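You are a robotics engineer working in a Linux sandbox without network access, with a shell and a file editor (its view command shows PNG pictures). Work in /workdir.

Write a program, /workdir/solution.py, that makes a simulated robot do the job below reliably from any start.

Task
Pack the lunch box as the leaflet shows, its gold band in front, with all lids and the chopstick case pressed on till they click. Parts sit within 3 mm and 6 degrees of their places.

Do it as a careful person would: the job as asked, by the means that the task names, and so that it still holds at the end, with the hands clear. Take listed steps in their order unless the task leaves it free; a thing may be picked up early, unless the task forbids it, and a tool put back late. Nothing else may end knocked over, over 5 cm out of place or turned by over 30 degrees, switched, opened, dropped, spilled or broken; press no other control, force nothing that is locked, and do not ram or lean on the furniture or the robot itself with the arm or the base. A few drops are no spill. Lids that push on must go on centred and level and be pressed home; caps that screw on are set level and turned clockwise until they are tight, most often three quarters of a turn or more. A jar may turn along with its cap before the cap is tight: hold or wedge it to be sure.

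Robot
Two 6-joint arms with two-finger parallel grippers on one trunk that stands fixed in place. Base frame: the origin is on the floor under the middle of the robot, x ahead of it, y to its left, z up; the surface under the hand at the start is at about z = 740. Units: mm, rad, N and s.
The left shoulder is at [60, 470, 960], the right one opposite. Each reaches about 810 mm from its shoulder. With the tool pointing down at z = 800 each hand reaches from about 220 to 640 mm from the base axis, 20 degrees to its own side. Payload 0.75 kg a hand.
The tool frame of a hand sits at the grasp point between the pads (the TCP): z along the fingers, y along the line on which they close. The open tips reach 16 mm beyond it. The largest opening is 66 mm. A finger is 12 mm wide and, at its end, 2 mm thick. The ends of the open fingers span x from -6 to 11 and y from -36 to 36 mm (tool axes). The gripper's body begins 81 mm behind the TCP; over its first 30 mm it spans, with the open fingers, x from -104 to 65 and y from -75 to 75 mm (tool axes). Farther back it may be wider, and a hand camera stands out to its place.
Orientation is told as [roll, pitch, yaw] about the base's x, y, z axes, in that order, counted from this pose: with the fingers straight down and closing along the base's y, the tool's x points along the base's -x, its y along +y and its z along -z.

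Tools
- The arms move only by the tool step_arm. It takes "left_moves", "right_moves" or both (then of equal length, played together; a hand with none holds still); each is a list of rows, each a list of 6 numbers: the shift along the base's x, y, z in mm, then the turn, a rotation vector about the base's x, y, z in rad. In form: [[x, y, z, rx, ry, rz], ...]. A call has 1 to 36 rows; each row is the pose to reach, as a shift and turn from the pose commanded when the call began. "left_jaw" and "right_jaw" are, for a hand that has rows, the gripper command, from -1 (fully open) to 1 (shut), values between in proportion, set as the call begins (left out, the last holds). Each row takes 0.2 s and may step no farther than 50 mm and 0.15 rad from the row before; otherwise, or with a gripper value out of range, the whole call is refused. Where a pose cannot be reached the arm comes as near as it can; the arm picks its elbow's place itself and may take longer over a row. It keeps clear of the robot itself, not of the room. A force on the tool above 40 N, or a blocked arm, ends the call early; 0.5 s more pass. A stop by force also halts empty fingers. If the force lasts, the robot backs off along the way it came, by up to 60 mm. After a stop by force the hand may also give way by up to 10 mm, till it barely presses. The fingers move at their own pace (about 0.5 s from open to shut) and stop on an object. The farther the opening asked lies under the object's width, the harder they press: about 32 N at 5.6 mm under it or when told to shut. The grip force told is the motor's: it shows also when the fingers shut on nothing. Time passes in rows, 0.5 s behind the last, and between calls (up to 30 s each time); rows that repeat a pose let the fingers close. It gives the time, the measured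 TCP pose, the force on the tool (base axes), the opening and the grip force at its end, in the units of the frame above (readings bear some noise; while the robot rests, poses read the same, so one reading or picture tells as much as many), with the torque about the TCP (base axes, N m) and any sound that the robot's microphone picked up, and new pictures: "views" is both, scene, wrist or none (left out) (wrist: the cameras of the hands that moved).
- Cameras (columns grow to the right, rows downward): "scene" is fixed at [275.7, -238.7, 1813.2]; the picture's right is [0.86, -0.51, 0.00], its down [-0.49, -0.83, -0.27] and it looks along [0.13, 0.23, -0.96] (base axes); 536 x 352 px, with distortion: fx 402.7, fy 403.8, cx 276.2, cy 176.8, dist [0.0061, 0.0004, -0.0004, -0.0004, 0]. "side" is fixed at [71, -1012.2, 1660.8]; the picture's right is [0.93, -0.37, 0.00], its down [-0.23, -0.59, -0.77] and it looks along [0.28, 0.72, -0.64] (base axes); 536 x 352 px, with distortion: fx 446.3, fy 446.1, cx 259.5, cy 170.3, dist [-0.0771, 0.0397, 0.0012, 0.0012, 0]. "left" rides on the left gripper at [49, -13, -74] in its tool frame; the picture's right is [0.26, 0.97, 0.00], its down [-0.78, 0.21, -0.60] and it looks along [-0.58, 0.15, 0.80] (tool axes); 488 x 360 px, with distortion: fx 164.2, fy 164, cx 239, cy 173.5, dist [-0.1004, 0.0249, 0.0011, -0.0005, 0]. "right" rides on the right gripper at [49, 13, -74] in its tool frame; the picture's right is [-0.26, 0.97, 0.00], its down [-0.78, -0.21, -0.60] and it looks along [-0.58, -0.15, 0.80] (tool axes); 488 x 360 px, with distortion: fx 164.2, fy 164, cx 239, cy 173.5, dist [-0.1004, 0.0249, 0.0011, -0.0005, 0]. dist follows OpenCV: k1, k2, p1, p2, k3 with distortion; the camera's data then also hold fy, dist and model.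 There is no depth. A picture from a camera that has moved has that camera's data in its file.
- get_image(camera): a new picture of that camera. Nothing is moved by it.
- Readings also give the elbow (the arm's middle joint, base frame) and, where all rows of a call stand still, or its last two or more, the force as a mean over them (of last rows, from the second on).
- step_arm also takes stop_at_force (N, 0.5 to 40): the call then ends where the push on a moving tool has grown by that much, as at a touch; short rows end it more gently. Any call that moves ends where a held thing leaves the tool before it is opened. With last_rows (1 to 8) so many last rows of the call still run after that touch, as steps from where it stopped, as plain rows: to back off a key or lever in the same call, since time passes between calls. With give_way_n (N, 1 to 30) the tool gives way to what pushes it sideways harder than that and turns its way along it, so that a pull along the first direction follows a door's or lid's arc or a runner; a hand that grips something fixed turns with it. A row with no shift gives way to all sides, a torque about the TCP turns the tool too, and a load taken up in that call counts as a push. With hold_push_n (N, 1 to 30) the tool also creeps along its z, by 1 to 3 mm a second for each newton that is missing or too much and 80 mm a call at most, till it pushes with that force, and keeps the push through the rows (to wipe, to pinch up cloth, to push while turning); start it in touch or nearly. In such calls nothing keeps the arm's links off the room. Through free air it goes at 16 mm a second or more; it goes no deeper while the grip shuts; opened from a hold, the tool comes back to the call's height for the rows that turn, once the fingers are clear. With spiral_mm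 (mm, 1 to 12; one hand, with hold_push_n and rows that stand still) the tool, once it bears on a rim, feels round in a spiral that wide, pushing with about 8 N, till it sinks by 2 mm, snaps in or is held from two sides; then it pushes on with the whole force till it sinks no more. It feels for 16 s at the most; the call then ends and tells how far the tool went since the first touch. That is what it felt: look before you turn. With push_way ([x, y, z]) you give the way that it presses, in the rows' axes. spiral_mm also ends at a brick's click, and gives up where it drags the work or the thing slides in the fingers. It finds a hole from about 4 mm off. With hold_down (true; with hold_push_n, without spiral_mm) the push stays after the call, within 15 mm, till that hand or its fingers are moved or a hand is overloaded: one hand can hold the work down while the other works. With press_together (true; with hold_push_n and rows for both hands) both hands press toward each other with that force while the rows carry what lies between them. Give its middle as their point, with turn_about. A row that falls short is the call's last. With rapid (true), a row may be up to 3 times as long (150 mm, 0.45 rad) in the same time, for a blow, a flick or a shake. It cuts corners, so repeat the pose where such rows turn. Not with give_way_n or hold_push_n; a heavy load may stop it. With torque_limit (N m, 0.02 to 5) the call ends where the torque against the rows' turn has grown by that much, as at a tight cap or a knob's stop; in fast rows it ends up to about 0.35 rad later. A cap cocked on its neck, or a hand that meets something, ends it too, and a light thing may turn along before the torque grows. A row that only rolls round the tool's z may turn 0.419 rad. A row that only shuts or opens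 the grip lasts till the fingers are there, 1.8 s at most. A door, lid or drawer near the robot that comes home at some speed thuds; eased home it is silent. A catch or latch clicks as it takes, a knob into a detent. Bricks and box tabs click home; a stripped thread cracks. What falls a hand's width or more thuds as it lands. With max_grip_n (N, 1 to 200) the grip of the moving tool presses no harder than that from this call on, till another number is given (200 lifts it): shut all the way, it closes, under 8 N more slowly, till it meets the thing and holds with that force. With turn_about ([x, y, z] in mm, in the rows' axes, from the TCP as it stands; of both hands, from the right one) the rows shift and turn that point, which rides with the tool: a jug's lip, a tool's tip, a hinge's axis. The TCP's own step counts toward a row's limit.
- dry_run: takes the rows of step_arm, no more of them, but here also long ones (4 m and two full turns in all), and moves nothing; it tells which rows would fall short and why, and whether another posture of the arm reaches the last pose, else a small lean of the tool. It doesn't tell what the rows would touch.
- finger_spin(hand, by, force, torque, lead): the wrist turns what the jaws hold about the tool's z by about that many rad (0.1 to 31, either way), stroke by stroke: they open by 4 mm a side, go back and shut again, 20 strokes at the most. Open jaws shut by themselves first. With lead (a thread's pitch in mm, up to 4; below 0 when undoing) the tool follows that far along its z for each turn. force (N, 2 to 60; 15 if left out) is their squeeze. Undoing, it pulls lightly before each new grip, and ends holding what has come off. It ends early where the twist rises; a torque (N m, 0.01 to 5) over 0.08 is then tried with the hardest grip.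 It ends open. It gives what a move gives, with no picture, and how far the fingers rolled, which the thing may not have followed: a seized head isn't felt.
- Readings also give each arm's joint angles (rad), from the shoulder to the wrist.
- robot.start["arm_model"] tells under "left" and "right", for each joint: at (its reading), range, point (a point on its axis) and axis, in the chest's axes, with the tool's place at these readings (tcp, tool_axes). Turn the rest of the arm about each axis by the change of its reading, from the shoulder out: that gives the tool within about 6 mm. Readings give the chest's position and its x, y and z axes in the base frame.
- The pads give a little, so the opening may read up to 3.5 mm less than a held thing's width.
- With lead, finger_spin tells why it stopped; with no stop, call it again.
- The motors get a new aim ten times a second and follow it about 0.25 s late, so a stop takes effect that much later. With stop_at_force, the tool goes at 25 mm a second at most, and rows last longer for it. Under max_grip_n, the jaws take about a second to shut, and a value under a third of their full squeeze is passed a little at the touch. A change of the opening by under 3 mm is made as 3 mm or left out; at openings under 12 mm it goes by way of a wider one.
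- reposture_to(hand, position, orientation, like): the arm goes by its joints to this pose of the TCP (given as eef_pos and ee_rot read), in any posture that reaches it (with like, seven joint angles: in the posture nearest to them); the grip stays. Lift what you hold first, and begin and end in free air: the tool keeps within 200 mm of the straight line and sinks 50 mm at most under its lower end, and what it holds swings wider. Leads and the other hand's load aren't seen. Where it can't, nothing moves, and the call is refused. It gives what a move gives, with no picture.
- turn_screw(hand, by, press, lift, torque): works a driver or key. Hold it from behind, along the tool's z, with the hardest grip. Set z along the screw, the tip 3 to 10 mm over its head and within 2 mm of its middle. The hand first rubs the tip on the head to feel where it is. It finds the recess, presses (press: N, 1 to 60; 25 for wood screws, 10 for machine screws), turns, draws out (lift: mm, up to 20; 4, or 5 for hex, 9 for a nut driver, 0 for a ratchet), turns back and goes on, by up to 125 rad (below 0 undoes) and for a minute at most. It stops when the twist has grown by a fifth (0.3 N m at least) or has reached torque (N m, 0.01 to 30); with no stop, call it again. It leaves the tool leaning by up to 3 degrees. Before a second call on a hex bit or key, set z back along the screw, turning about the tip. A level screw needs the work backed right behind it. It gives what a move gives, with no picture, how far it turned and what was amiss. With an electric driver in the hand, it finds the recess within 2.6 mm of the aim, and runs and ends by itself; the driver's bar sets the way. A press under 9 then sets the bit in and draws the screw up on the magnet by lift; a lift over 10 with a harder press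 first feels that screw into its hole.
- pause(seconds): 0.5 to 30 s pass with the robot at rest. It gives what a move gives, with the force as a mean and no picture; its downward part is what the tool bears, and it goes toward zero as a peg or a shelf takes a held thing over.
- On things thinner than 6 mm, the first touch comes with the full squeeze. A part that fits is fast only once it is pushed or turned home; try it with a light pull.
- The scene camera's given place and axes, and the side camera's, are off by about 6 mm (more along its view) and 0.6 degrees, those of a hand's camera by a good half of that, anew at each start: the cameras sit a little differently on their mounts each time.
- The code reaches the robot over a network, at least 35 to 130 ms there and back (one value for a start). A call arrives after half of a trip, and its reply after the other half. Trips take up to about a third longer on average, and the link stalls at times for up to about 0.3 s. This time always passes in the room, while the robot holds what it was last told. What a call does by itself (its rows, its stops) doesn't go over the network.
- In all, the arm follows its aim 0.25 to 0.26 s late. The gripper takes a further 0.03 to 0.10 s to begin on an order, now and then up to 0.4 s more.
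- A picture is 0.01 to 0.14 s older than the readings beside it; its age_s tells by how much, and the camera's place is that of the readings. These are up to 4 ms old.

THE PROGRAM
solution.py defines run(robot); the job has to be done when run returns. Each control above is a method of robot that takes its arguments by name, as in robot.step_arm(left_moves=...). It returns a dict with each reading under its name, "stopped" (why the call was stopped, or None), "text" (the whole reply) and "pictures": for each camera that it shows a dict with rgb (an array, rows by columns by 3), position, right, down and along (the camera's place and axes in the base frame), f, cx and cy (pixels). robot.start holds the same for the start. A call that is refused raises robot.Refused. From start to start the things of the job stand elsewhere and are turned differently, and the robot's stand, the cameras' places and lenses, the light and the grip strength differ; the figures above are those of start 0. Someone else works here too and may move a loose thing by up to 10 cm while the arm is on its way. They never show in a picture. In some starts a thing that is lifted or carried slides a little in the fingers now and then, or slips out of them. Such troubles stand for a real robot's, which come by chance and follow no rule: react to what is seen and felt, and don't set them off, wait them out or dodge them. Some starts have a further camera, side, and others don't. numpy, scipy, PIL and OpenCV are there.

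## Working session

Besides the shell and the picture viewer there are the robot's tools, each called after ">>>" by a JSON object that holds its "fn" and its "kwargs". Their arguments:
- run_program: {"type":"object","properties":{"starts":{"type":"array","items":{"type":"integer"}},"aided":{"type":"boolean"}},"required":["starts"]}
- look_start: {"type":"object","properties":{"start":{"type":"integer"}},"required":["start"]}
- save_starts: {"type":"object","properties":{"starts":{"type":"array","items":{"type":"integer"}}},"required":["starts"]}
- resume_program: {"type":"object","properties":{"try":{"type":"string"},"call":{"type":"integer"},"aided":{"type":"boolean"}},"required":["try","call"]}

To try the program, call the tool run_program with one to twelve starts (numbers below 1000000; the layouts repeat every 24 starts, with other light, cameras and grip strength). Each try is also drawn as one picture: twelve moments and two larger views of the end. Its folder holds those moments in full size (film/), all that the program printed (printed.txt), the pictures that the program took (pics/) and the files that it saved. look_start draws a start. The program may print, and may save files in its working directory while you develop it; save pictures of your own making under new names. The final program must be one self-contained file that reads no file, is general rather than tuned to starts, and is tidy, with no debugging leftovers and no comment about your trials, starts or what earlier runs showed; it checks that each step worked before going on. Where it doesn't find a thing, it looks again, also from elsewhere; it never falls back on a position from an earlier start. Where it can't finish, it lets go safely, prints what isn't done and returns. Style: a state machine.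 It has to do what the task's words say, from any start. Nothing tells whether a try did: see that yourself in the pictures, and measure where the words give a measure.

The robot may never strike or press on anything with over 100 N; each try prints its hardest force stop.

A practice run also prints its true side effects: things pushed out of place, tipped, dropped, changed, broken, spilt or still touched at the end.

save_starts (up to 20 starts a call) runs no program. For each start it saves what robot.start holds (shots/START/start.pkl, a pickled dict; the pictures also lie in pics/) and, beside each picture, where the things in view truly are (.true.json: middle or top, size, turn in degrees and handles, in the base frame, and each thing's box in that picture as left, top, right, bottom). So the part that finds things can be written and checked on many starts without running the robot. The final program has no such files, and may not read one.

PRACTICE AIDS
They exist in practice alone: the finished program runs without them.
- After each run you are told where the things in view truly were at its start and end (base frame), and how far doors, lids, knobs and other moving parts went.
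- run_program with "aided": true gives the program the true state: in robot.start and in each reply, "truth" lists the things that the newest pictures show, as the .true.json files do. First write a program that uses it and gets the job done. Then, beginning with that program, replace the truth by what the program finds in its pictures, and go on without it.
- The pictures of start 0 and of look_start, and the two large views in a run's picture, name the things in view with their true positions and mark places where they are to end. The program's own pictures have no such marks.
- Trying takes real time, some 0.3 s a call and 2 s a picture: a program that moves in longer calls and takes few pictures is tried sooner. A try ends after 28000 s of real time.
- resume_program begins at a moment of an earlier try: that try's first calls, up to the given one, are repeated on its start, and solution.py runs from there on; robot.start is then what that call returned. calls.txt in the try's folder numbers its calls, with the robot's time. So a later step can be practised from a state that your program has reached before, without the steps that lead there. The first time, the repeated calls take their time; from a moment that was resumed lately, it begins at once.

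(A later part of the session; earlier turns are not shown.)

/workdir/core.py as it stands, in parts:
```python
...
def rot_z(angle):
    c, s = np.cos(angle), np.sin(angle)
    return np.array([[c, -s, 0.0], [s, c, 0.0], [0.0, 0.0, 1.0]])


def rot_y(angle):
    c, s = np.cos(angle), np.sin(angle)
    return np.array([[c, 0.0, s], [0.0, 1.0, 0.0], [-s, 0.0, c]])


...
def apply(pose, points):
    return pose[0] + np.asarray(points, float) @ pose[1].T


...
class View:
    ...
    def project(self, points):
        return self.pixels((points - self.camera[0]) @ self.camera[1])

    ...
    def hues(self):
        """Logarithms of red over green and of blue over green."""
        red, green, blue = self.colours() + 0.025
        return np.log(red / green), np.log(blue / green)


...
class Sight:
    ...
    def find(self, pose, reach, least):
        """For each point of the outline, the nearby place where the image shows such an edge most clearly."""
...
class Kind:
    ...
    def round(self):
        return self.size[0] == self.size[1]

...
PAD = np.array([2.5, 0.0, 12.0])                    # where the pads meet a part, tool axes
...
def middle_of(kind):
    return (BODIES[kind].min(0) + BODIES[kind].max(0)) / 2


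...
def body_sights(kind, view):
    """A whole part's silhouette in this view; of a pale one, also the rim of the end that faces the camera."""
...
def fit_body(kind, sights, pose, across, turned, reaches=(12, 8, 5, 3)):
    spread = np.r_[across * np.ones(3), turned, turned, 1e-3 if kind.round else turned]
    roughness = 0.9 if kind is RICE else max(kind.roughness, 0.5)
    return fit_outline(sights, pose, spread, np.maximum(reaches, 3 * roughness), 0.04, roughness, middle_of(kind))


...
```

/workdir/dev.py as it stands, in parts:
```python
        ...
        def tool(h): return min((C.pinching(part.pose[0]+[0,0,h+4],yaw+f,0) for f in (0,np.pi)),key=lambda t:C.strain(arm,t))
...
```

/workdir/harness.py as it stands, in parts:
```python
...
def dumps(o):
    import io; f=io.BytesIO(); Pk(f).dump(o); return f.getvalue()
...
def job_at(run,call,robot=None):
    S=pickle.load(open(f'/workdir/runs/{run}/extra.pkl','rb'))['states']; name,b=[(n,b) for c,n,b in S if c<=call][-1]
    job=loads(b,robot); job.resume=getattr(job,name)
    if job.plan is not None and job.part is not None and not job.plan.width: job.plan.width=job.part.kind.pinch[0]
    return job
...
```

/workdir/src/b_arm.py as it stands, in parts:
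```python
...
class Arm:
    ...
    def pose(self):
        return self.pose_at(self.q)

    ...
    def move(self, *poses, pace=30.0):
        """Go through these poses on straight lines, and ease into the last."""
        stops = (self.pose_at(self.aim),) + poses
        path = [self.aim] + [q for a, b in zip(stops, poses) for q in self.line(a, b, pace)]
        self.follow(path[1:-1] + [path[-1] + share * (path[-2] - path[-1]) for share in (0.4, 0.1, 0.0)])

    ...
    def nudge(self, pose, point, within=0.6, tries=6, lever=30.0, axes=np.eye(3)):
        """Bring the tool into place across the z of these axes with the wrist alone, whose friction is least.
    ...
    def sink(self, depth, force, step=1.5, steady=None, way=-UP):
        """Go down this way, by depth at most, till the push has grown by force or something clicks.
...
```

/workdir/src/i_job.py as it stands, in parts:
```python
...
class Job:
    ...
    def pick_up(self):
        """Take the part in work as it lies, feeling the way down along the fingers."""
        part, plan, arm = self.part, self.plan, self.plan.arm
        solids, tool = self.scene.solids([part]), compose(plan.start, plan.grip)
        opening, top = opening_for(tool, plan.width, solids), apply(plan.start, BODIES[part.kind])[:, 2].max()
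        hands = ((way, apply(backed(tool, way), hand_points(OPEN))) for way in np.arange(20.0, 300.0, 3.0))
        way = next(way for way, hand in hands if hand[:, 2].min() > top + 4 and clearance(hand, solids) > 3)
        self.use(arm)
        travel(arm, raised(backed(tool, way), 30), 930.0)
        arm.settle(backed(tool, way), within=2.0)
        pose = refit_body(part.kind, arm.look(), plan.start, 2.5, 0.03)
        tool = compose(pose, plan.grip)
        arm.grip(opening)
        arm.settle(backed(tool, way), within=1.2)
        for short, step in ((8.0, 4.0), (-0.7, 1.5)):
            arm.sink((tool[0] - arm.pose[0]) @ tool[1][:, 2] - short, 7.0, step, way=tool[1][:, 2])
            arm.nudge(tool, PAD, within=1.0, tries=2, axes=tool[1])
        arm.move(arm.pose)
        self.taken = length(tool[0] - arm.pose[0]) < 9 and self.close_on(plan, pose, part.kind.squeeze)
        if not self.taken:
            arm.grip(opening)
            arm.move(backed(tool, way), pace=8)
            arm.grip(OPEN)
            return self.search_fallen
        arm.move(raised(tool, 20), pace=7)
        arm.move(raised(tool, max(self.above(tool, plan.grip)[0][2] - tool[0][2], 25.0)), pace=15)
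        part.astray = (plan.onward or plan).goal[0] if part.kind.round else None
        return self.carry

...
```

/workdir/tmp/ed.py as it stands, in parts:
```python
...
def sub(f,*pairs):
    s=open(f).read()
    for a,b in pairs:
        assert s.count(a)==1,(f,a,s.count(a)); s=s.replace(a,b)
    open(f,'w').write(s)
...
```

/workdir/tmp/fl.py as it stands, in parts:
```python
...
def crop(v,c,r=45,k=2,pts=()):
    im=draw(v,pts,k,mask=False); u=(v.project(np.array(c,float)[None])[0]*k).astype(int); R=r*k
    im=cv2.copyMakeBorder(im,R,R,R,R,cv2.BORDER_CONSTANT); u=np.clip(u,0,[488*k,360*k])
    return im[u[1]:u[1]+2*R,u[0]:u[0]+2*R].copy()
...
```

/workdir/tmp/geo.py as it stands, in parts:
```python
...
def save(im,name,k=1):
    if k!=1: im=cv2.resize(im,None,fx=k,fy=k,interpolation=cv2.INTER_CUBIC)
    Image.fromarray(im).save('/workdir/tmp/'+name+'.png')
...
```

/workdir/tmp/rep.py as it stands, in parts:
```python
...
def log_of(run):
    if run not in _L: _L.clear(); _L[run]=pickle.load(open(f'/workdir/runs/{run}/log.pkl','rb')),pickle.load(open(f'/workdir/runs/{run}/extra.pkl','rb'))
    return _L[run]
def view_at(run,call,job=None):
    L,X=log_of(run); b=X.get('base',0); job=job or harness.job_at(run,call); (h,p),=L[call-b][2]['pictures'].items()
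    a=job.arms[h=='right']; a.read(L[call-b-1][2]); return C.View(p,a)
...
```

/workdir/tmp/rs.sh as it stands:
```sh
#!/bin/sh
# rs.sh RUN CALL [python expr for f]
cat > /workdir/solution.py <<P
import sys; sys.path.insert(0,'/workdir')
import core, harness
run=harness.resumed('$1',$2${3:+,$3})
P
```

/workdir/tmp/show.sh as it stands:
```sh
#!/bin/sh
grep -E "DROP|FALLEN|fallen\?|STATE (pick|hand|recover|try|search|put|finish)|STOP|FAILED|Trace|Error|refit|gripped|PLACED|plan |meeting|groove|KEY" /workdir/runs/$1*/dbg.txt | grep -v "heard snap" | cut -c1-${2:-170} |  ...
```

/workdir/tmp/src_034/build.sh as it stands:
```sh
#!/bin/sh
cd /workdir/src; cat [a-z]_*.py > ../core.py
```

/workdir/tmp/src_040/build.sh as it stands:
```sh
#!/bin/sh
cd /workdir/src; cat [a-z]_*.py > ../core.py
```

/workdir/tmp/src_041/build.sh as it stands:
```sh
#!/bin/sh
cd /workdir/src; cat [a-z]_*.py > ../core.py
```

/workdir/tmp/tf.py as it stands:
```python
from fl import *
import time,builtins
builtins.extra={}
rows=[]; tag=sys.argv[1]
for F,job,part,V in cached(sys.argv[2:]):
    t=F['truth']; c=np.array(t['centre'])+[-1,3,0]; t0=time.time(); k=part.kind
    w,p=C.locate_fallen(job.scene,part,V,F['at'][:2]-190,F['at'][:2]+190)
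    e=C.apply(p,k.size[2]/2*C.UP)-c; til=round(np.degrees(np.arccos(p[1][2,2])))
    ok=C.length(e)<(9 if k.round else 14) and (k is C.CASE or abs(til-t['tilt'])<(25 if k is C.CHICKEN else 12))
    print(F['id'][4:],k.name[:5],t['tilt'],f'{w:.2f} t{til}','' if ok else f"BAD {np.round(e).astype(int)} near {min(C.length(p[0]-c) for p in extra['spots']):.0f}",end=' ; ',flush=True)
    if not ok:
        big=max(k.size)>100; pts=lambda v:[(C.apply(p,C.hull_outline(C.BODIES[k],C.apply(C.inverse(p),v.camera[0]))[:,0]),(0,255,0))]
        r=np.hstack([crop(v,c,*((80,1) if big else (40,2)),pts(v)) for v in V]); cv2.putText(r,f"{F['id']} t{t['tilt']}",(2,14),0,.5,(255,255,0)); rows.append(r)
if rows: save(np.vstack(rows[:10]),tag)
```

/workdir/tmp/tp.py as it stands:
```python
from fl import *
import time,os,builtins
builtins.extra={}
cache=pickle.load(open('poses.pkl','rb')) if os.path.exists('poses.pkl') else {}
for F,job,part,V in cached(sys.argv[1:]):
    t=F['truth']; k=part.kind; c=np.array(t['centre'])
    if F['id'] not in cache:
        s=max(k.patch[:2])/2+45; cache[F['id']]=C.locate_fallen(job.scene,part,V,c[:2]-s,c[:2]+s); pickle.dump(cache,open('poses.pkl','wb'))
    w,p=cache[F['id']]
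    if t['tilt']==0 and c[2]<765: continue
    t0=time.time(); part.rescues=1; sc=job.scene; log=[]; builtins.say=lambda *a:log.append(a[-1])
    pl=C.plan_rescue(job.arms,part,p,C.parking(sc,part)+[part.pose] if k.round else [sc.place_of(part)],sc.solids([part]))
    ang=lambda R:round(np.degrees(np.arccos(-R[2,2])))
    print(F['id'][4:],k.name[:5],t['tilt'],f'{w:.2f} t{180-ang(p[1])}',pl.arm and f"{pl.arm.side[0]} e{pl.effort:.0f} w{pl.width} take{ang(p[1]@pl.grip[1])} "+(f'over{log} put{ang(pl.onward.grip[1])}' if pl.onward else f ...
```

>>> {"fn": "resume_program", "kwargs": {"try": "036_start100", "call": 245, "aided": true}}

```text
start 100: the program ran to its end; ended at 1238 s after 426 calls; force stops 0; side effects: none; picture: runs/044_start100/film.png
truly, at the start (base frame, mm): lunch box middle [497.0, -27.0, 767.0], turned -84.0 degrees; long divider middle [623.0, 255.0, 767.0], turned -94.0 degrees; short divider middle [575.0, 258.0, 767.0], turned -94.0 degrees; small croquette middle [346.0, 319.0, 757.0], turned -87.0 degrees; small croquette middle [426.0, 323.0, 757.0], turned -87.0 degrees; chicken bite middle [350.0, 250.0, 760.0], turned -87.0 degrees; chicken bite middle [430.0, 254.0, 760.0], turned -87.0 degrees; rice roll slice middle [354.0, 183.0, 755.0], turned -87.0 degrees; rice roll slice middle [434.0, 187.0, 755.0], turned -87.0 degrees; kimchi cup middle [320.0, 85.0, 754.0], turned -48.0 degrees; kimchi cup middle [298.0, -277.0, 754.0], turned 59.0 degrees; cup lid middle [317.0, -51.0, 745.0], turned 74.0 degrees; cup lid middle [315.0, -195.0, 745.0], turned -100.0 degrees; lunch box lid middle [514.0, -308.0, 757.0], turned -97.0 degrees; chopstick case middle [370.0, -336.0, 749.0], turned -86.0 degrees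; steel food tray middle [390.0, 253.0, 745.0], turned -87.0 degrees
truly, at the end (base frame, mm): lunch box middle [323.0, 10.0, 767.0], turned -91.0 degrees; long divider middle [323.0, 10.0, 767.0], turned 89.0 degrees; short divider middle [323.0, 10.0, 767.0], turned -1.0 degrees; small croquette middle [346.0, 319.0, 757.0], turned -87.0 degrees; small croquette middle [426.0, 323.0, 757.0], turned -87.0 degrees; chicken bite middle [350.0, 250.0, 760.0], turned -87.0 degrees; chicken bite middle [430.0, 254.0, 760.0], turned -87.0 degrees; rice roll slice middle [354.0, 183.0, 755.0], turned -87.0 degrees; rice roll slice middle [434.0, 187.0, 755.0], turned -87.0 degrees; kimchi cup middle [460.0, -269.0, 765.0], turned -77.0 degrees; kimchi cup middle [298.0, -277.0, 754.0], turned 59.0 degrees; cup lid middle [448.0, -385.0, 756.0], turned 25.0 degrees; cup lid middle [315.0, -195.0, 745.0], turned -100.0 degrees; lunch box lid middle [514.0, -308.0, 757.0], turned -97.0 degrees; chopstick case middle [370.0, -336.0, 749.0], turned -86.0 degrees; steel food tray middle [390.0, 253.0, 745.0], turned -87.0 degrees
truly, parts that move: pizza box left lid wing turns from 90 (shut) to 0 (open) degrees: 0 at the start, 0 to 0 on the way, 0 at the end
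```

```bash
cd /workdir; sh tmp/show.sh 044
```

```text
[245 0s] plan left 4.6 [20.  0. 35.] 5.0 True
[262 514s] gripped 2.2 33.2 [-0.4  1.  -0.6  0.3  0.2 -0.4]
[274 537s] DROP long divider 0.17 [582.8 240.6 899.4] box 172 -> ([575.0, 126.0, 754.0], -121.0, 87, 165)
[274 537s] STATE recover long divider
[280 546s] STATE search_part long divider
[280 546s] STATE search_fallen long divider
[298 570s] fallen? 0.93 (([596.4, 114.2, 753.5]), ([-0.9,  0.5,  0.1]))
[316 602s] FALLEN long divider 0.94 (([596.1, 113.8, 753.3]), 84)
[316 602s]   meeting 110
[316 602s] plan right 19.5 [-78.4  -5.   23. ] 90.0 True
[316 602s] STATE pick_up long divider
[321 625s]   refit [-1.1  1.2 -2.6  0.2 -0.6 -0.2] 0.96 55
[347 657s] gripped 0.0 25.8 [ 5.7 -1.7  5.4  0.5 -1.   0.2]
[350 663s] STATE search_fallen long divider
[369 695s] fallen? 0.94 (([584.8, 114. , 752.9]), ([-0.8,  0.6,  0.1]))
[387 728s] FALLEN long divider 0.94 (([584.7, 114.2, 752.8]), 83)
[387 728s]   meeting 110
[387 728s] plan right 16.7 [-76.4  -2.1  23. ] 90.0 True
[387 728s] STATE pick_up long divider
[392 750s]   refit [ 1.3  2.9 -1.1 -0.8 -0.6 -0. ] 0.98 56
[414 776s] gripped 44.6 33.4 [-2.  -0.6  4.2  1.4  0.3 -0.5]
[416 779s] STATE hand_over long divider
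[428 807s]   refit [-5.6  3.1 -5.7 -2.9  4.8  2.5] 0.95 77
[432 812s]   refit [ 0.5  0.4  0.1  0.4 -0.6  0.8] 0.94 72
[436 819s] gripped 2.9 33.4 [ 0.4 -1.1 -0.5  0.1 -0.5 -0. ]
[443 837s] plan left 0.3 [-20.    0.   21.8] 0.0 True
[487 906s] PLACED long divider [-0.1  0.3  0. ] 0.1 False None
[487 906s] plan left 1.6 [20.  0. 35.] 0.0 True
[502 930s] gripped 2.2 32.9 [-0.1  0.3 -1.6 -0.4  0.3  0.8]
[514 958s] DROP short divider 0.61 [415.6 119.3 866.6] box 4 -> ([464.0, 110.0, 756.0], -38.0, 68, 53)
[514 958s] STATE recover short divider
[520 966s] STATE search_part short divider
[520 966s] STATE search_fallen short divider
[538 990s] fallen? 0.91 (([451.6,  92.9, 747.5]), ([0.6, 0.7, 0.4]))
[556 1022s] FALLEN short divider 0.92 (([451.6,  92.9, 747.8]), 65)
[556 1022s]   meeting 111
[556 1022s] plan left 5.4 [-19.5   6.   23. ] 90.0 True
[556 1022s] STATE pick_up short divider
[560 1041s]   refit [ 0.3 -0.9 -1.7 -0.8  0.8  0.6] 0.94 59
[580 1066s] gripped 44.6 33.0 [ 1.7  1.  -3.9  0.1 -0.3  0.2]
[582 1070s] STATE hand_over short divider
[598 1110s]   refit [ 0.5  1.2 -0.8  2.3 -0.4  3.2] 0.93 62
[606 1119s]   refit [ 1.4 -1.5  2.3 -1.1  0.5 -2.3] 0.68 45
[613 1129s] gripped 2.5 33.2 [ 1.3  0.6  0.3  0.1 -0.1  0.1]
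[621 1158s] plan right 0.6 [40.5  0.  21.6] 0.0 True
[669 1232s] PLACED short divider [ 0.8 -0.4  0. ] 179.7 False None
[669 1232s] STATE finish 
```

```bash
cd /workdir; awk -F'[[ ]' '$2>=321 && $2<=350' runs/044_start100/dbg.txt | cut -c1-150; echo; awk -F'[[ ]' '$2>=392 && $2<=414' runs/044_start100/dbg.txt | cut -c1-150
```

```text
[321 625s]   refit [-1.1  1.2 -2.6  0.2 -0.6 -0.2] 0.96 55
[326 634s]   sink 4.0 [ 1.5  0.7 -4. ] [-9.4, -8.3, 4.2] 65.9
[327 635s]   sink 8.0 [ 1.7  2.4 -8.2] [-10.4, -8.6, 2.6] 65.9
[328 636s]   sink 12.0 [  3.8   4.9 -10.9] [-10.2, -9.4, 3.5] 65.9
[329 637s]   sink 16.0 [  4.2   7.9 -13.9] [-10.1, -9.7, 2.0] 65.9
[330 638s]   sink 20.0 [  5.7  10.  -17.6] [-10.5, -9.8, 3.6] 65.9
[331 639s]   sink 24.0 [  5.6  13.2 -19.5] [-10.8, -10.1, 3.5] 65.9
[332 640s]   sink 28.0 [  6.6  15.2 -23.3] [-12.8, -10.7, 4.4] 65.9
[333 641s]   sink 32.0 [  6.9  18.1 -26.4] [-11.7, -11.2, 4.4] 65.9
[334 642s]   sink 36.0 [  8.3  19.9 -29.8] [-11.0, -10.1, 4.6] 65.9
[335 643s]   sink 40.0 [  9.2  22.9 -32.1] [-12.5, -12.4, 4.3] 65.9
[335 643s]   nudge [2.5 0.4 0.4] 3.4 4.3
[336 644s]   nudge [ 0.  -0.3  0.2] 4.8 1.8
[337 645s]   sink 1.5 [-0.9 -1.  -4.4] [-10.5, -9.5, 4.2] 65.9
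[338 646s]   sink 3.0 [ 0.4  0.1 -4.5] [-12.3, -11.4, 4.6] 65.9
[339 647s]   sink 4.5 [ 1.1  1.  -4.6] [-12.0, -12.1, 3.8] 65.9
[340 648s]   sink 6.0 [ 1.9  1.8 -4.7] [-12.6, -12.3, 4.8] 65.5
[341 649s]   sink 7.5 [ 2.1  1.9 -4.7] [-13.6, -13.3, 6.6] 65.5
[342 650s]   sink 9.0 [ 2.8  2.5 -4.8] [-14.5, -14.4, 8.7] 65.5
[343 651s]   sink 10.5 [ 2.8  2.5 -4.8] [-13.4, -13.5, 10.1] 65.5
[343 651s]   nudge [-1.3 -2.4 -0.2] 1.4 10.1
[344 652s]   nudge [-1.6 -2.2 -0.2] 1.7 6.4
[345 653s]   nudge [-1.2 -2.1  0.8] 1.6 3.6
[347 657s] gripped 0.0 25.8 [ 5.7 -1.7  5.4  0.5 -1.   0.2]
[350 663s] STATE search_fallen long divider

[392 750s]   refit [ 1.3  2.9 -1.1 -0.8 -0.6 -0. ] 0.98 56
[395 754s]   sink 4.0 [ 1.   0.7 -4.8] [-8.4, -9.1, 3.0] 65.9
[396 755s]   sink 8.0 [ 2.9  2.7 -7.9] [-9.0, -9.9, 3.0] 65.9
[397 756s]   sink 12.0 [  3.8   4.9 -10.7] [-9.6, -10.3, 3.3] 65.9
[398 757s]   sink 16.0 [  5.5   6.8 -12.9] [-9.1, -10.9, 3.1] 65.9
[399 758s]   sink 20.0 [  4.9   8.8 -17.4] [-11.0, -10.6, 3.1] 65.9
[400 759s]   sink 24.0 [  7.   11.3 -19.9] [-10.8, -10.4, 4.6] 65.9
[401 760s]   sink 28.0 [  8.5  13.  -23.5] [-10.6, -10.8, 3.1] 65.9
[402 761s]   sink 32.0 [ 10.3  15.5 -25.5] [-11.1, -11.2, 3.8] 65.9
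[403 762s]   sink 36.0 [ 11.   18.  -28.7] [-10.6, -11.2, 3.5] 65.9
[404 763s]   sink 40.0 [ 12.1  19.8 -31.4] [-11.1, -12.1, 4.0] 65.9
[405 764s]   sink 44.0 [ 13.6  21.5 -35. ] [-9.0, -10.5, 4.9] 65.9
[405 764s]   nudge [-3.   1.6 -0.3] 3.1 4.9
[406 765s]   nudge [-2.7  0.1  0.1] 3.6 2.8
[407 766s]   nudge [ 0.4 -0.1 -0. ] 5.1 3.9
[408 768s]   sink 1.5 [-0.3 -0.8 -2.2] [-10.6, -11.9, 4.6] 65.9
[409 768s]   sink 3.0 [ 0.4 -0.2 -2.2] [-13.3, -13.6, 6.7] 65.5
[410 770s]   sink 4.5 [ 0.4 -0.1 -2.2] [-10.6, -11.8, 7.4] 65.9
[411 770s]   sink 6.0 [ 1.3  0.3 -2.2] [0.1, -1.5, 6.1] 65.5
[412 772s]   sink 7.5 [ 1.6  0.6 -2.3] [-13.6, -16.5, 11.3] 65.5
[412 772s]   nudge [ 0.8  0.1 -0.1] 3.1 11.3
[414 776s] gripped 44.6 33.4 [-2.  -0.6  4.2  1.4  0.3 -0.5]
```

View /workdir/runs/044_start100/film.png

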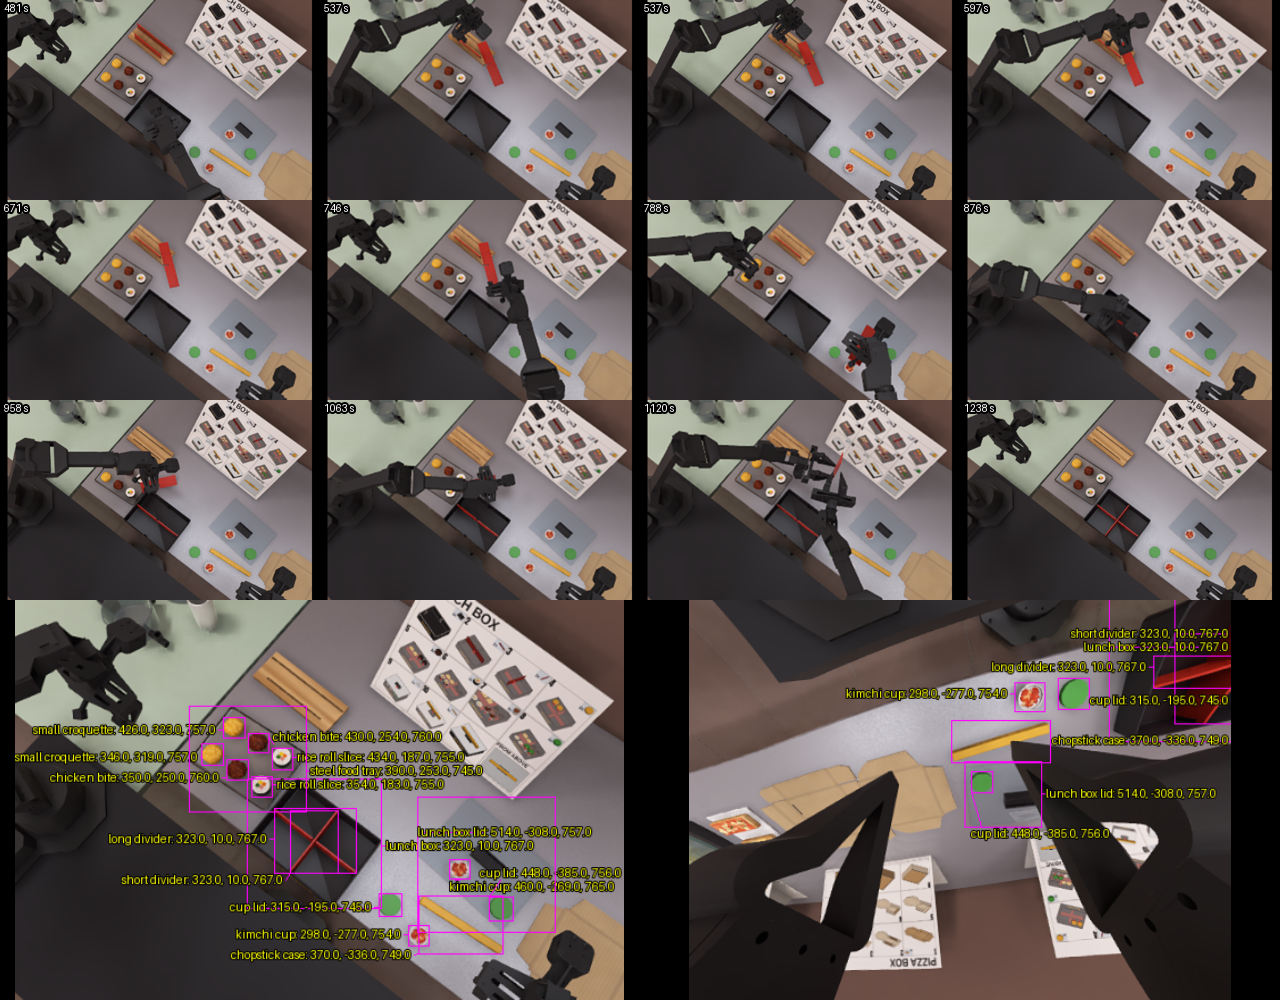

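```bash
cd /workdir/tmp; cat > e1.py <<'E'
from ed import *
sub('i_job.py',('''        for short, step in ((8.0, 4.0), (-0.7, 1.5)):
            arm.sink((tool[0] - arm.pose[0]) @ tool[1][:, 2] - short, 7.0, step, way=tool[1][:, 2])
            arm.nudge(tool, PAD, within=1.0, tries=2, axes=tool[1])
        arm.move(arm.pose)
''','''        arm.sink(way - 8, 7.0, 4.0, way=tool[1][:, 2])
        arm.nudge(tool, PAD, within=1.0, tries=3, axes=tool[1])
        arm.sink(min((tool[0] - arm.pose[0]) @ tool[1][:, 2] + 1, 14), 5.0, way=tool[1][:, 2])
'''))
E
python e1.py; sh ../src/build.sh; sh rs.sh 036_start100 359 "harness.drill([2,4,6,8,10],tip=1.0)"
```

```text
(no output)
```

>>> {"fn": "resume_program", "kwargs": {"try": "036_start100", "call": 359, "aided": true}}

```text
start 100: the program ran to its end; ended at 2451 s after 935 calls; force stops 0; side effects: none; picture: runs/045_start100/film.png
truly, at the start (base frame, mm): lunch box middle [497.0, -27.0, 767.0], turned -84.0 degrees; long divider middle [623.0, 255.0, 767.0], turned -94.0 degrees; short divider middle [575.0, 258.0, 767.0], turned -94.0 degrees; small croquette middle [346.0, 319.0, 757.0], turned -87.0 degrees; small croquette middle [426.0, 323.0, 757.0], turned -87.0 degrees; chicken bite middle [350.0, 250.0, 760.0], turned -87.0 degrees; chicken bite middle [430.0, 254.0, 760.0], turned -87.0 degrees; rice roll slice middle [354.0, 183.0, 755.0], turned -87.0 degrees; rice roll slice middle [434.0, 187.0, 755.0], turned -87.0 degrees; kimchi cup middle [320.0, 85.0, 754.0], turned -48.0 degrees; kimchi cup middle [298.0, -277.0, 754.0], turned 59.0 degrees; cup lid middle [317.0, -51.0, 745.0], turned 74.0 degrees; cup lid middle [315.0, -195.0, 745.0], turned -100.0 degrees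; lunch box lid middle [514.0, -308.0, 757.0], turned -97.0 degrees; chopstick case middle [370.0, -336.0, 749.0], turned -86.0 degrees; steel food tray middle [390.0, 253.0, 745.0], turned -87.0 degrees
truly, at the end (base frame, mm): lunch box middle [319.0, 14.0, 767.0], turned -91.0 degrees; long divider middle [319.0, 14.0, 767.0], turned -91.0 degrees; short divider middle [319.0, 13.0, 767.0], turned -1.0 degrees; small croquette middle [363.0, 43.0, 757.0], turned -93.0 degrees; small croquette middle [426.0, 323.0, 757.0], turned -87.0 degrees; chicken bite middle [360.0, -69.0, 760.0], turned -93.0 degrees; chicken bite middle [430.0, 255.0, 760.0], turned -87.0 degrees; rice roll slice middle [354.0, 185.0, 755.0], turned -87.0 degrees; rice roll slice middle [364.0, -198.0, 761.0], turned -46.0 degrees; kimchi cup middle [460.0, -269.0, 765.0], turned -77.0 degrees; kimchi cup middle [298.0, -277.0, 754.0], turned 59.0 degrees; cup lid middle [448.0, -385.0, 756.0], turned 25.0 degrees; cup lid middle [315.0, -197.0, 745.0], turned -100.0 degrees; lunch box lid middle [514.0, -308.0, 757.0], turned -97.0 degrees; chopstick case middle [370.0, -336.0, 749.0], turned -86.0 degrees; steel food tray middle [390.0, 253.0, 745.0], turned -87.0 degrees
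truly, parts that move: pizza box left lid wing turns from 90 (shut) to 0 (open) degrees: 0 at the start, 0 to 0 on the way, 0 at the end; pizza box lid flap turns from 90 (shut) to 0 (open) degrees: 0 at the start, 0 to 0 on the way, 0 at the end; pizza box right lid wing turns from 90 (shut) to 0 (open) degrees: 0 at the start, 0 to 0 on the way, 0 at the end
Giving up: the rice roll is not found again.
Not done: the rice roll is not packed.
Not done: the kimchi cup is not packed.
Not done: the cup lid is not packed.
```

```bash
cd /workdir; sh tmp/show.sh 045 | grep -v "STATE search_part\|STATE recover"
```

```text
[359 0s] plan left 2.4 [ 0.   0.  13.5] 0.0 True
[377 701s] gripped 42.1 2.2 [-1.5  0.1 -0.8  0.5  0.1  0.1]
[389 729s] DROP croquette 0.81 [353.2 108.2 839.2] box -15 -> ([378.0, 73.0, 756.0], 69.0, 159, -31)
[395 736s] STATE search_fallen croquette
[413 760s] fallen? 0.87 (([379. ,  71.5, 770.4]), ([-0.,  0., -1.]))
[431 790s] FALLEN croquette 0.89 (([381.8,  70.6, 771.9]), 164)
[431 790s]   meeting 131
[431 790s] plan left 1.0 [ 0.  0. 13.] 156.0 False
[431 790s] STATE pick_up croquette
[435 808s]   refit [-0.3 -0.   0.6  0.3  0.6 -0. ] 1.0 54
[451 829s] gripped 44.6 2.3 [-1.1  2.5 -3.2  1.2  1.2  0.1]
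[453 833s] STATE hand_over croquette
[465 867s]   refit [ 1.8 -5.3 -0.1 -0.4  0.1  0.2] 1.0 56
[469 871s]   refit [ 0.6 -0.1 -0.4 -0.6  0.1 -1.3] 0.95 53
[473 880s] gripped 45.0 4.9 [ 0.7  1.  -1.4 -0.4  0.5 -0.4]
[480 906s] plan right 1.9 [-0.5  0.9 14.4] 0.0 False
[485 915s]   refit [-0.3  1.9 -1.8  3.7  2.  -0. ] 0.79 34
[489 921s]   refit [-0.9  0.9 -1.   2.2  3.   0. ] 0.95 40
[501 944s] STATE search_fallen croquette
[519 969s] fallen? 0.87 (([285.7, -23.1, 743.9]), ([-0., -0.,  1.]))
[537 996s] FALLEN croquette 0.88 (([285.8, -22.9, 744. ]), 0)
[540 1002s] plan left 9.3 [ 0.   0.  13.5] 0.0 True
[540 1002s] plan left 9.3 [ 0.   0.  13.5] 0.0 True
[555 1031s] gripped 39.6 4.2 [ 0.   3.1  5.5  2.3 -1.5  0.7]
[578 1070s] PLACED croquette [-0.4  1.1  0. ] 0.7 False None
[578 1070s] plan left 5.8 [ 0.   0.  15.5] 10.0 True
[596 1101s] gripped 38.9 3.1 [-0.8  0.4  0.2 -0.1  0.3 -0. ]
[610 1133s] DROP chicken bite 0.32 [350.3 151.8 840.1] box 25 -> ([348.0, 150.0, 770.0], -153.0, 87, 23)
[616 1140s] STATE search_fallen chicken bite
[634 1164s] fallen? 0.84 (([346.2, 163.1, 770.6]), ([ 0.2, -1. ,  0. ]))
[652 1195s] FALLEN chicken bite 0.83 (([346.9, 163.4, 773.8]), 100)
[652 1195s]   meeting 109
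[652 1195s] plan left 1.3 [-2.3 -0.6 15.1] 110.0 False
[652 1195s] STATE pick_up chicken bite
[656 1211s]   refit [ 0.6 -2.5 -1.6 -0.3 -0.  -0. ] 0.83 45
[671 1231s] gripped 38.2 4.4 [ 1.3  0.1  1.7 -1.1  0.2  0. ]
[673 1234s] STATE hand_over chicken bite
[689 1276s]   refit [-0.6  1.8  3.6  1.8 -1.2  2.5] 0.87 47
[695 1283s]   refit [ 0.1  0.6  2.1  0.7 -0.4  0.4] 0.89 48
[703 1296s] gripped 38.5 4.7 [-0.2  2.8  0.4  0.5 -0.3 -0.6]
[712 1327s] plan right 0.6 [ 0.  -0.1 16.2] 0.0 False
[717 1337s]   refit [-1.9 -2.6  0.8 -1.4  3.  -0. ] 0.61 23
[721 1343s]   refit [-0.7 -0.  -0.3  0.3  2.1 -0. ] 0.56 22
[730 1359s] STATE search_fallen chicken bite
[748 1384s] fallen? 0.71 (([272.4, -13.7, 776. ]), ([-0., -0., -1.]))
[766 1415s] FALLEN chicken bite 0.77 (([272.3, -13.4, 776. ]), 180)
[766 1415s]   meeting 152
[766 1415s] plan right 5.2 [-0.  -0.  13.5] 180.0 False
[766 1415s] STATE pick_up chicken bite
[770 1433s]   refit [-0.5 -0.4 -0.1 -0.   0.   0. ] 0.63 34
[789 1456s] gripped 40.3 2.2 [ 3.4 -0.3 -1.7  0.7 -0.6 -0.8]
[791 1460s] STATE hand_over chicken bite
[804 1497s]   refit [ 1.   2.5  0.3  0.2 -0.   0.8] 0.89 48
[809 1502s]   refit [-0.8  0.2  0.1 -0.4 -0.   0.4] 0.89 48
[817 1514s] gripped 41.8 4.2 [-0.2 -1.9  1.8  1.  -0.7 -0.3]
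[824 1540s] plan left 0.2 [-0.5  0.5 16.7] 0.0 False
[829 1548s]   refit [ 1.3  0.8 -1.  -0.   1.3  0. ] 0.92 36
[833 1554s]   refit [-0.2  0.6  0.4  1.2  0.6  0. ] 0.65 26
[843 1571s] STATE search_fallen chicken bite
[861 1595s] fallen? 0.93 (([339. , 314.2, 743.8]), ([0., 0., 1.]))
[879 1623s] FALLEN chicken bite 0.91 (([339. , 314.1, 743.7]), 0)
[882 1630s] plan left 5.0 [ 0.   0.  15.5] 10.0 True
[882 1630s] plan left 5.0 [ 0.   0.  15.5] 10.0 True
[897 1655s] gripped 38.2 4.4 [-1.2  0.9 -0.5  0.4  0.9 -0.3]
[922 1700s] PLACED chicken bite [-1.6 -0.9  0. ] 2.2 False is 1.8 mm and 2 degrees off its place
[922 1700s] plan right 2.5 [ 0.   0.  15.5] 0.0 True
[935 1724s] gripped 38.5 4.4 [-1.1 -1.2 -0.9 -0.9  0.1 -0.4]
[949 1745s] PLACED chicken bite [ 0.9 -0.4  0. ] 1.4 False None
[949 1745s] plan left 1.8 [ 0.  0. 18.] 0.0 True
[967 1777s] gripped 38.2 1.8 [-0.1  0.3  0.3  0.4  0.4 -0.5]
[979 1802s] DROP rice roll 0.33 [397.3 149.9 842.7] box 23 -> ([441.0, 210.0, 765.0], 78.0, 93, 84)
[985 1810s] STATE search_fallen rice roll
[1003 1834s] fallen? 0.59 (([429. , 210.9, 763.2]), ([ 1. , -0.2, -0.1]))
[1021 1871s] FALLEN rice roll 0.59 (([428.9, 211. , 764.3]), 97)
[1021 1871s]   meeting 111
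[1021 1871s] plan left 0.2 [-12.   -0.1  11.5] 90.0 False
[1021 1871s] STATE pick_up rice roll
[1025 1896s]   refit [-1.3 -2.9 -4.9 -0.2 -0.9 -0.3] 0.96 51
[1039 1914s] gripped 18.4 5.0 [ 1.2  0.6  0.2 -0.8  0.5  0.4]
[1041 1918s] STATE hand_over rice roll
[1061 1967s]   refit [-7.8  5.8  6.  -0.4  0.6 -3.1] 0.5 34
[1065 1972s]   refit [ 0.5 -3.7  3.2 -1.   2.3 -2.5] 0.39 29
[1073 1984s] gripped 40.3 3.4 [ 1.   0.4  1.2  0.5 -1.3  0. ]
[1082 2017s] plan right 2.6 [-0.1 -0.  13. ] 0.0 False
[1084 2024s] STOPPED stopped in row 12 (right hand): the held thing left the tool; the commanded pose is now the measured one
[1091 2037s] STATE search_fallen rice roll
[1110 2066s] fallen? 0.4 (([ 349.4, -209.7,  769.3]), ([ 0.8,  0.5, -0.4]))
[1128 2105s] FALLEN rice roll 0.26 (([ 371.9, -195.4,  767.2]), 92)
[1147 2146s] fallen? 0.18 (([335. , 153.2, 766.9]), ([ 0.,  0., -1.]))
[1165 2182s] fallen? 0.12 (([429.9, 214.7, 767.1]), ([ 0., -0., -1.]))
[1183 2216s] fallen? 0.45 (([730. , 128.1, 823.9]), ([ 0.2, -1. , -0.2]))
[1201 2249s] FALLEN rice roll 0.27 (([704. ,  90.3, 761.4]), 82)
[1220 2288s] fallen? 0.41 (([ 368.9, -185.9,  763.2]), ([-0.7, -0.7, -0.1]))
[1238 2324s] FALLEN rice roll 0.33 (([ 348.9, -208.6,  767.9]), 109)
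[1256 2361s] fallen? 0.46 (([ 357.6, -204.9,  761.6]), ([0.7, 0.7, 0. ]))
[1274 2400s] FALLEN rice roll 0.24 (([ 342.4, -201.3,  769.9]), 102)
[1292 2436s] fallen? 0.35 (([ 722.6, -270.1,  831.5]), ([ 0.8, -0.2, -0.5]))
[1292 2436s] FAILED the rice roll is not found again
[1292 2436s] STATE finish rice roll
```

```bash
cd /workdir/tmp; cat > vw.py <<'E'
"vw.py RUN first last x y z [r k]: crops of the views in a span of calls"
from fl import *
import glob
run=glob.glob('/workdir/runs/'+sys.argv[1]+'*')[0].split('/')[-1]; a,b=map(int,sys.argv[2:4]); c=np.array(sys.argv[4:7],float)
r,k=(map(int,sys.argv[7:9]) if len(sys.argv)>7 else (40,3))
L,X=log_of(run); base=X.get('base',0)
calls=[i+base for i,e in enumerate(L) if a<=i+base<=b and e[0]=='get_image' and e[1]['camera']!='scene']
ims=[crop(view_at(run,n),c,r,k) for n in calls]; print(calls)
n=max(1,1500//(2*r*k)); ims+=[ims[0]*0]*(-len(ims)%n)
save(np.vstack([np.hstack(ims[i:i+n]) for i in range(0,len(ims),n)]),'a')
E
python vw.py 045 1091 1128 364 -198 761; grep -n "def save" -A4 geo.py
```

```text
[1091, 1095, 1098, 1101, 1104, 1107, 1110, 1113, 1116, 1119, 1122, 1125, 1128]
17:def save(im,name,k=1):
18-    if k!=1: im=cv2.resize(im,None,fx=k,fy=k,interpolation=cv2.INTER_CUBIC)
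19-    Image.fromarray(im).save('/workdir/tmp/'+name+'.png')
20-def logpics(run,cam=None):
21-    L=pickle.load(open(f'/workdir/runs/{run}/log.pkl','rb')); out=[]
```

View /workdir/tmp/a.png

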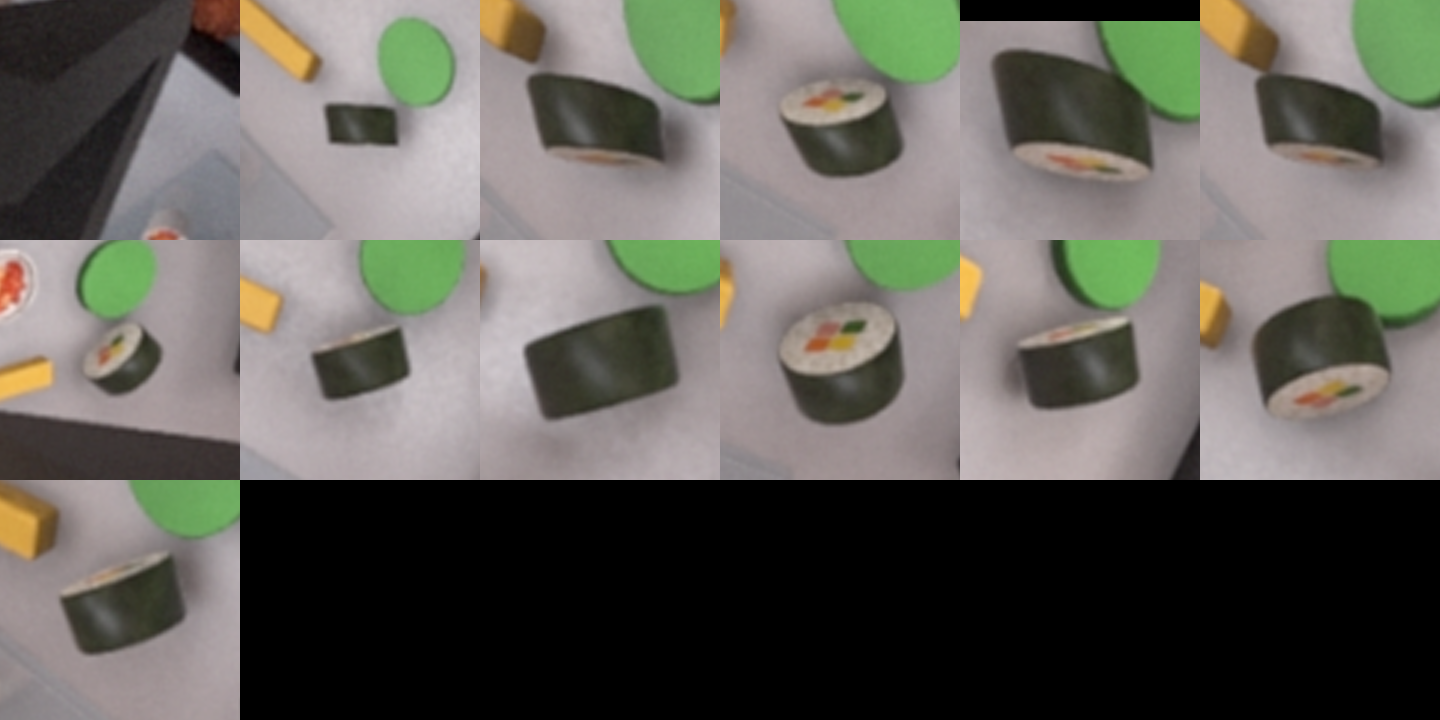

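```bash
cd /workdir/tmp; cat > t1.py <<'E'
from fl import *
builtins.extra={}
run='045_start100'; V=[view_at(run,n) for n in (1113,1116,1119,1122,1125,1128)]
c=np.array([364,-198,761.]); k=C.RICE
S=[s for v in V for s in C.body_sights(k,v)]
best=None
for yaw in range(0,180,15):
    R=C.rot_z(np.radians(yaw))@C.rot_y(np.pi/2); f=C.fit_body(k,S,(c-R@C.middle_of(k),R),15.,.5)
    if best is None or f.support>best.support: best=f
print(best.support,best.count,C.apply(best.pose,C.middle_of(k)),best.pose[1][:,2])
for s in S:
    v,p,n,t,sh=s.find(best.pose,3,0.04); e=((v.project(C.apply(best.pose,p))-t)*n).sum(1); print(sh,len(e),(abs(e)<1.8).sum(),np.round(np.median(e),1) if len(e) else '',end=' | ')
rows=[np.hstack([crop(v,c,40,3,[(C.apply(best.pose,C.BODIES[k]),(255,0,0))]) for v in V])]
for f in (C.is_nori,lambda v:v.hues()[0]+.5,lambda v:v.hues()[1]+.7):
    r=[]
    for v in V:
        o=v.rgb; im=f(v); v.rgb=np.repeat(im[...,None],3,2).clip(0,1)*255; r.append(crop(v,c,40,3)); v.rgb=o
    rows.append(np.hstack(r))
save(np.vstack(rows),'a'); print(V[0].arm.tint)
E
python t1.py
```

```text
0.5702479338842975 207 [ 366.  -196.5  756.3] [0.7 0.7 0.2]
53 50 23 1.9 | 0 0 0  | 0 0 0  | 54 51 12 3.2 | 0 0 0  | 0 0 0  | 36 31 22 0.7 | 37 23 19 -0.5 | 0 0 0  | 53 35 22 1.0 | 0 0 0  | 0 0 0  | 35 30 24 0.5 | 0 0 0  | 40 18 18 -0.4 | 53 47 23 1.8 | 0 0 0  | 0 0 0  | [1.1 1.  1. ]
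```

View /workdir/tmp/a.png

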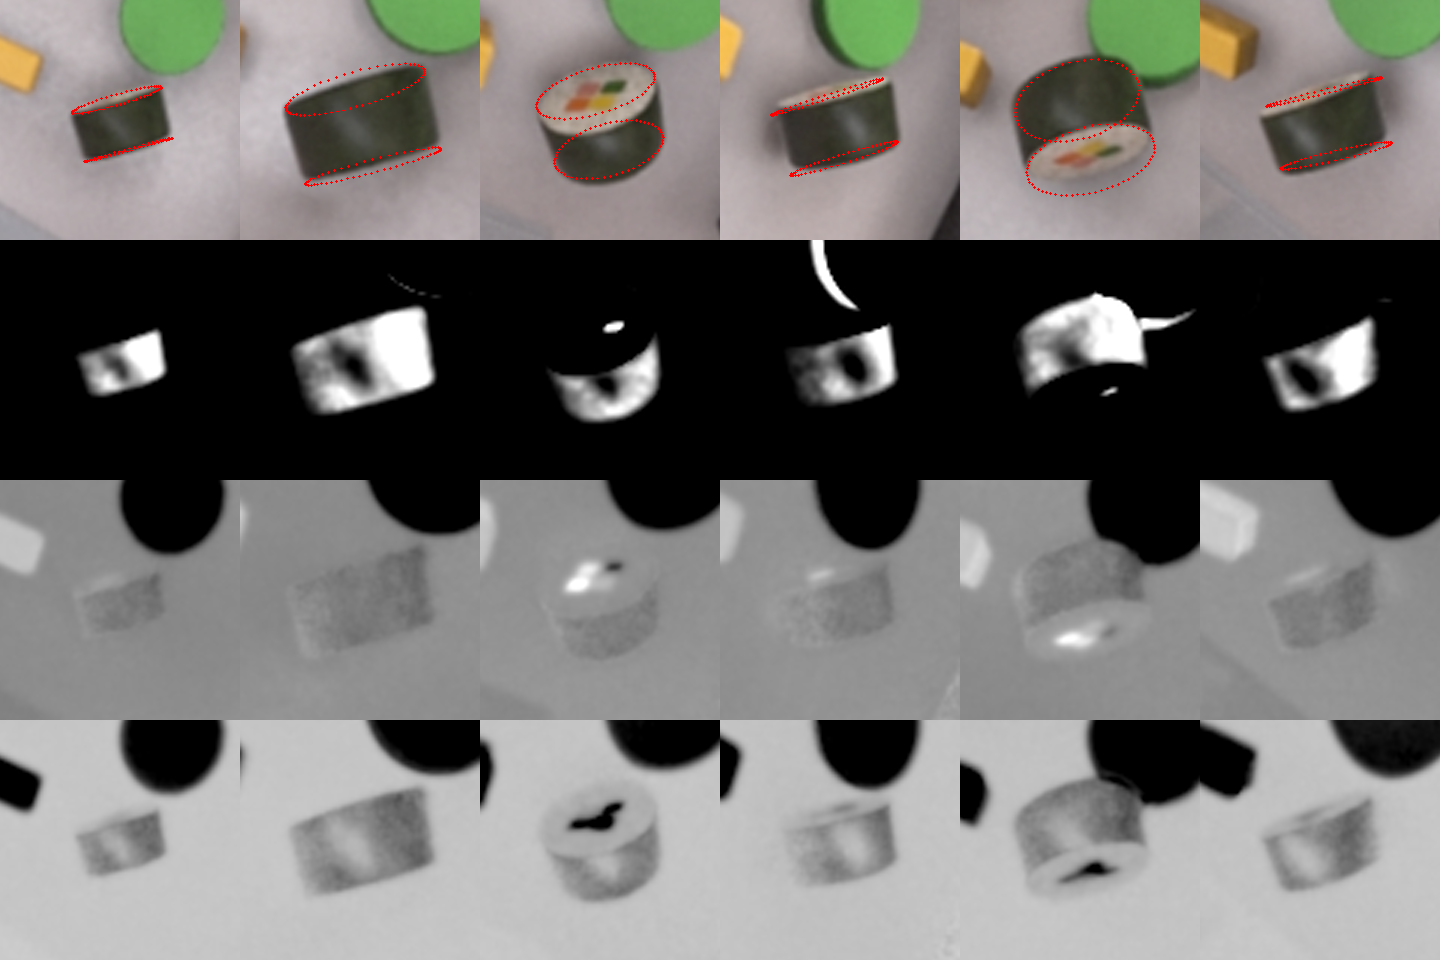

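```bash
cd /workdir/tmp; ls falls; cat > addfall.py <<'E'
"addfall.py RUN first last index x y z tilt"
from fl import *
import glob
run=glob.glob('/workdir/runs/'+sys.argv[1]+'*')[0].split('/')[-1]; a,b,i=map(int,sys.argv[2:5]); c=list(map(float,sys.argv[5:8]))
L,X=log_of(run); base=X.get('base',0)
calls=[n for n,e in enumerate(L) if a<=n+base<=b and e[0]=='get_image' and e[1]['camera']!='scene']
job=harness.job_at(run,a); del job.resume
F=dict(i=i,truth=dict(centre=c,tilt=int(sys.argv[8])),at=np.array(c),job=harness.dumps(job))
P=[({k:v for k,v in L[n-1][2].items() if k!='truth'},L[n][2]['pictures']) for n in calls]; print(len(P))
pickle.dump([(F,P)],open(f'falls/{run}_{a}.pkl','wb'))
E
python addfall.py 045 1113 1128 6 365 -201 761 90; python addfall.py 045 1095 1110 6 365 -201 761 90;  python addfall.py 045 1259 1274 6 365 -201 761 90; python addfall.py 045 1006 1021 6 441 207 765 93
sed -i "s/F\['at'\]\[:2\]-190,F\['at'\]\[:2\]+190/F['at'][:2],190./" tf.py; sed -i "s/c\[:2\]-s,c\[:2\]+s/c[:2],s/" tp.py
time python tf.py a rice
```

```text
038_start105.pkl
039_start112.pkl
039_start113.pkl
039_start114.pkl
039_start115.pkl
040_start116.pkl
040_start117.pkl
040_start118.pkl
040_start119.pkl
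6
6
6
6
105.4 rice  6 0.72 t5  ; 112.0 rice  180 0.60 t180  ; 112.7 rice  180 0.66 t180  ; 113.8 rice  74 0.59 t74  ; 114.2 rice  180 0.69 t176  ; 114.6 rice  84 0.66 t82  ; 115.0 rice  93 0.55 t93  ; 100_1006.0 rice  93 0.59 t97  ; 100_1095.0 rice  90 0.44 t91  ; 100_1113.0 rice  90 0.33 t106 BAD [-6 -5  3] near 13 ; 100_1259.0 rice  90 0.43 t90  ; 
real	2m7.520s
user	2m7.302s
sys	0m0.183s
```

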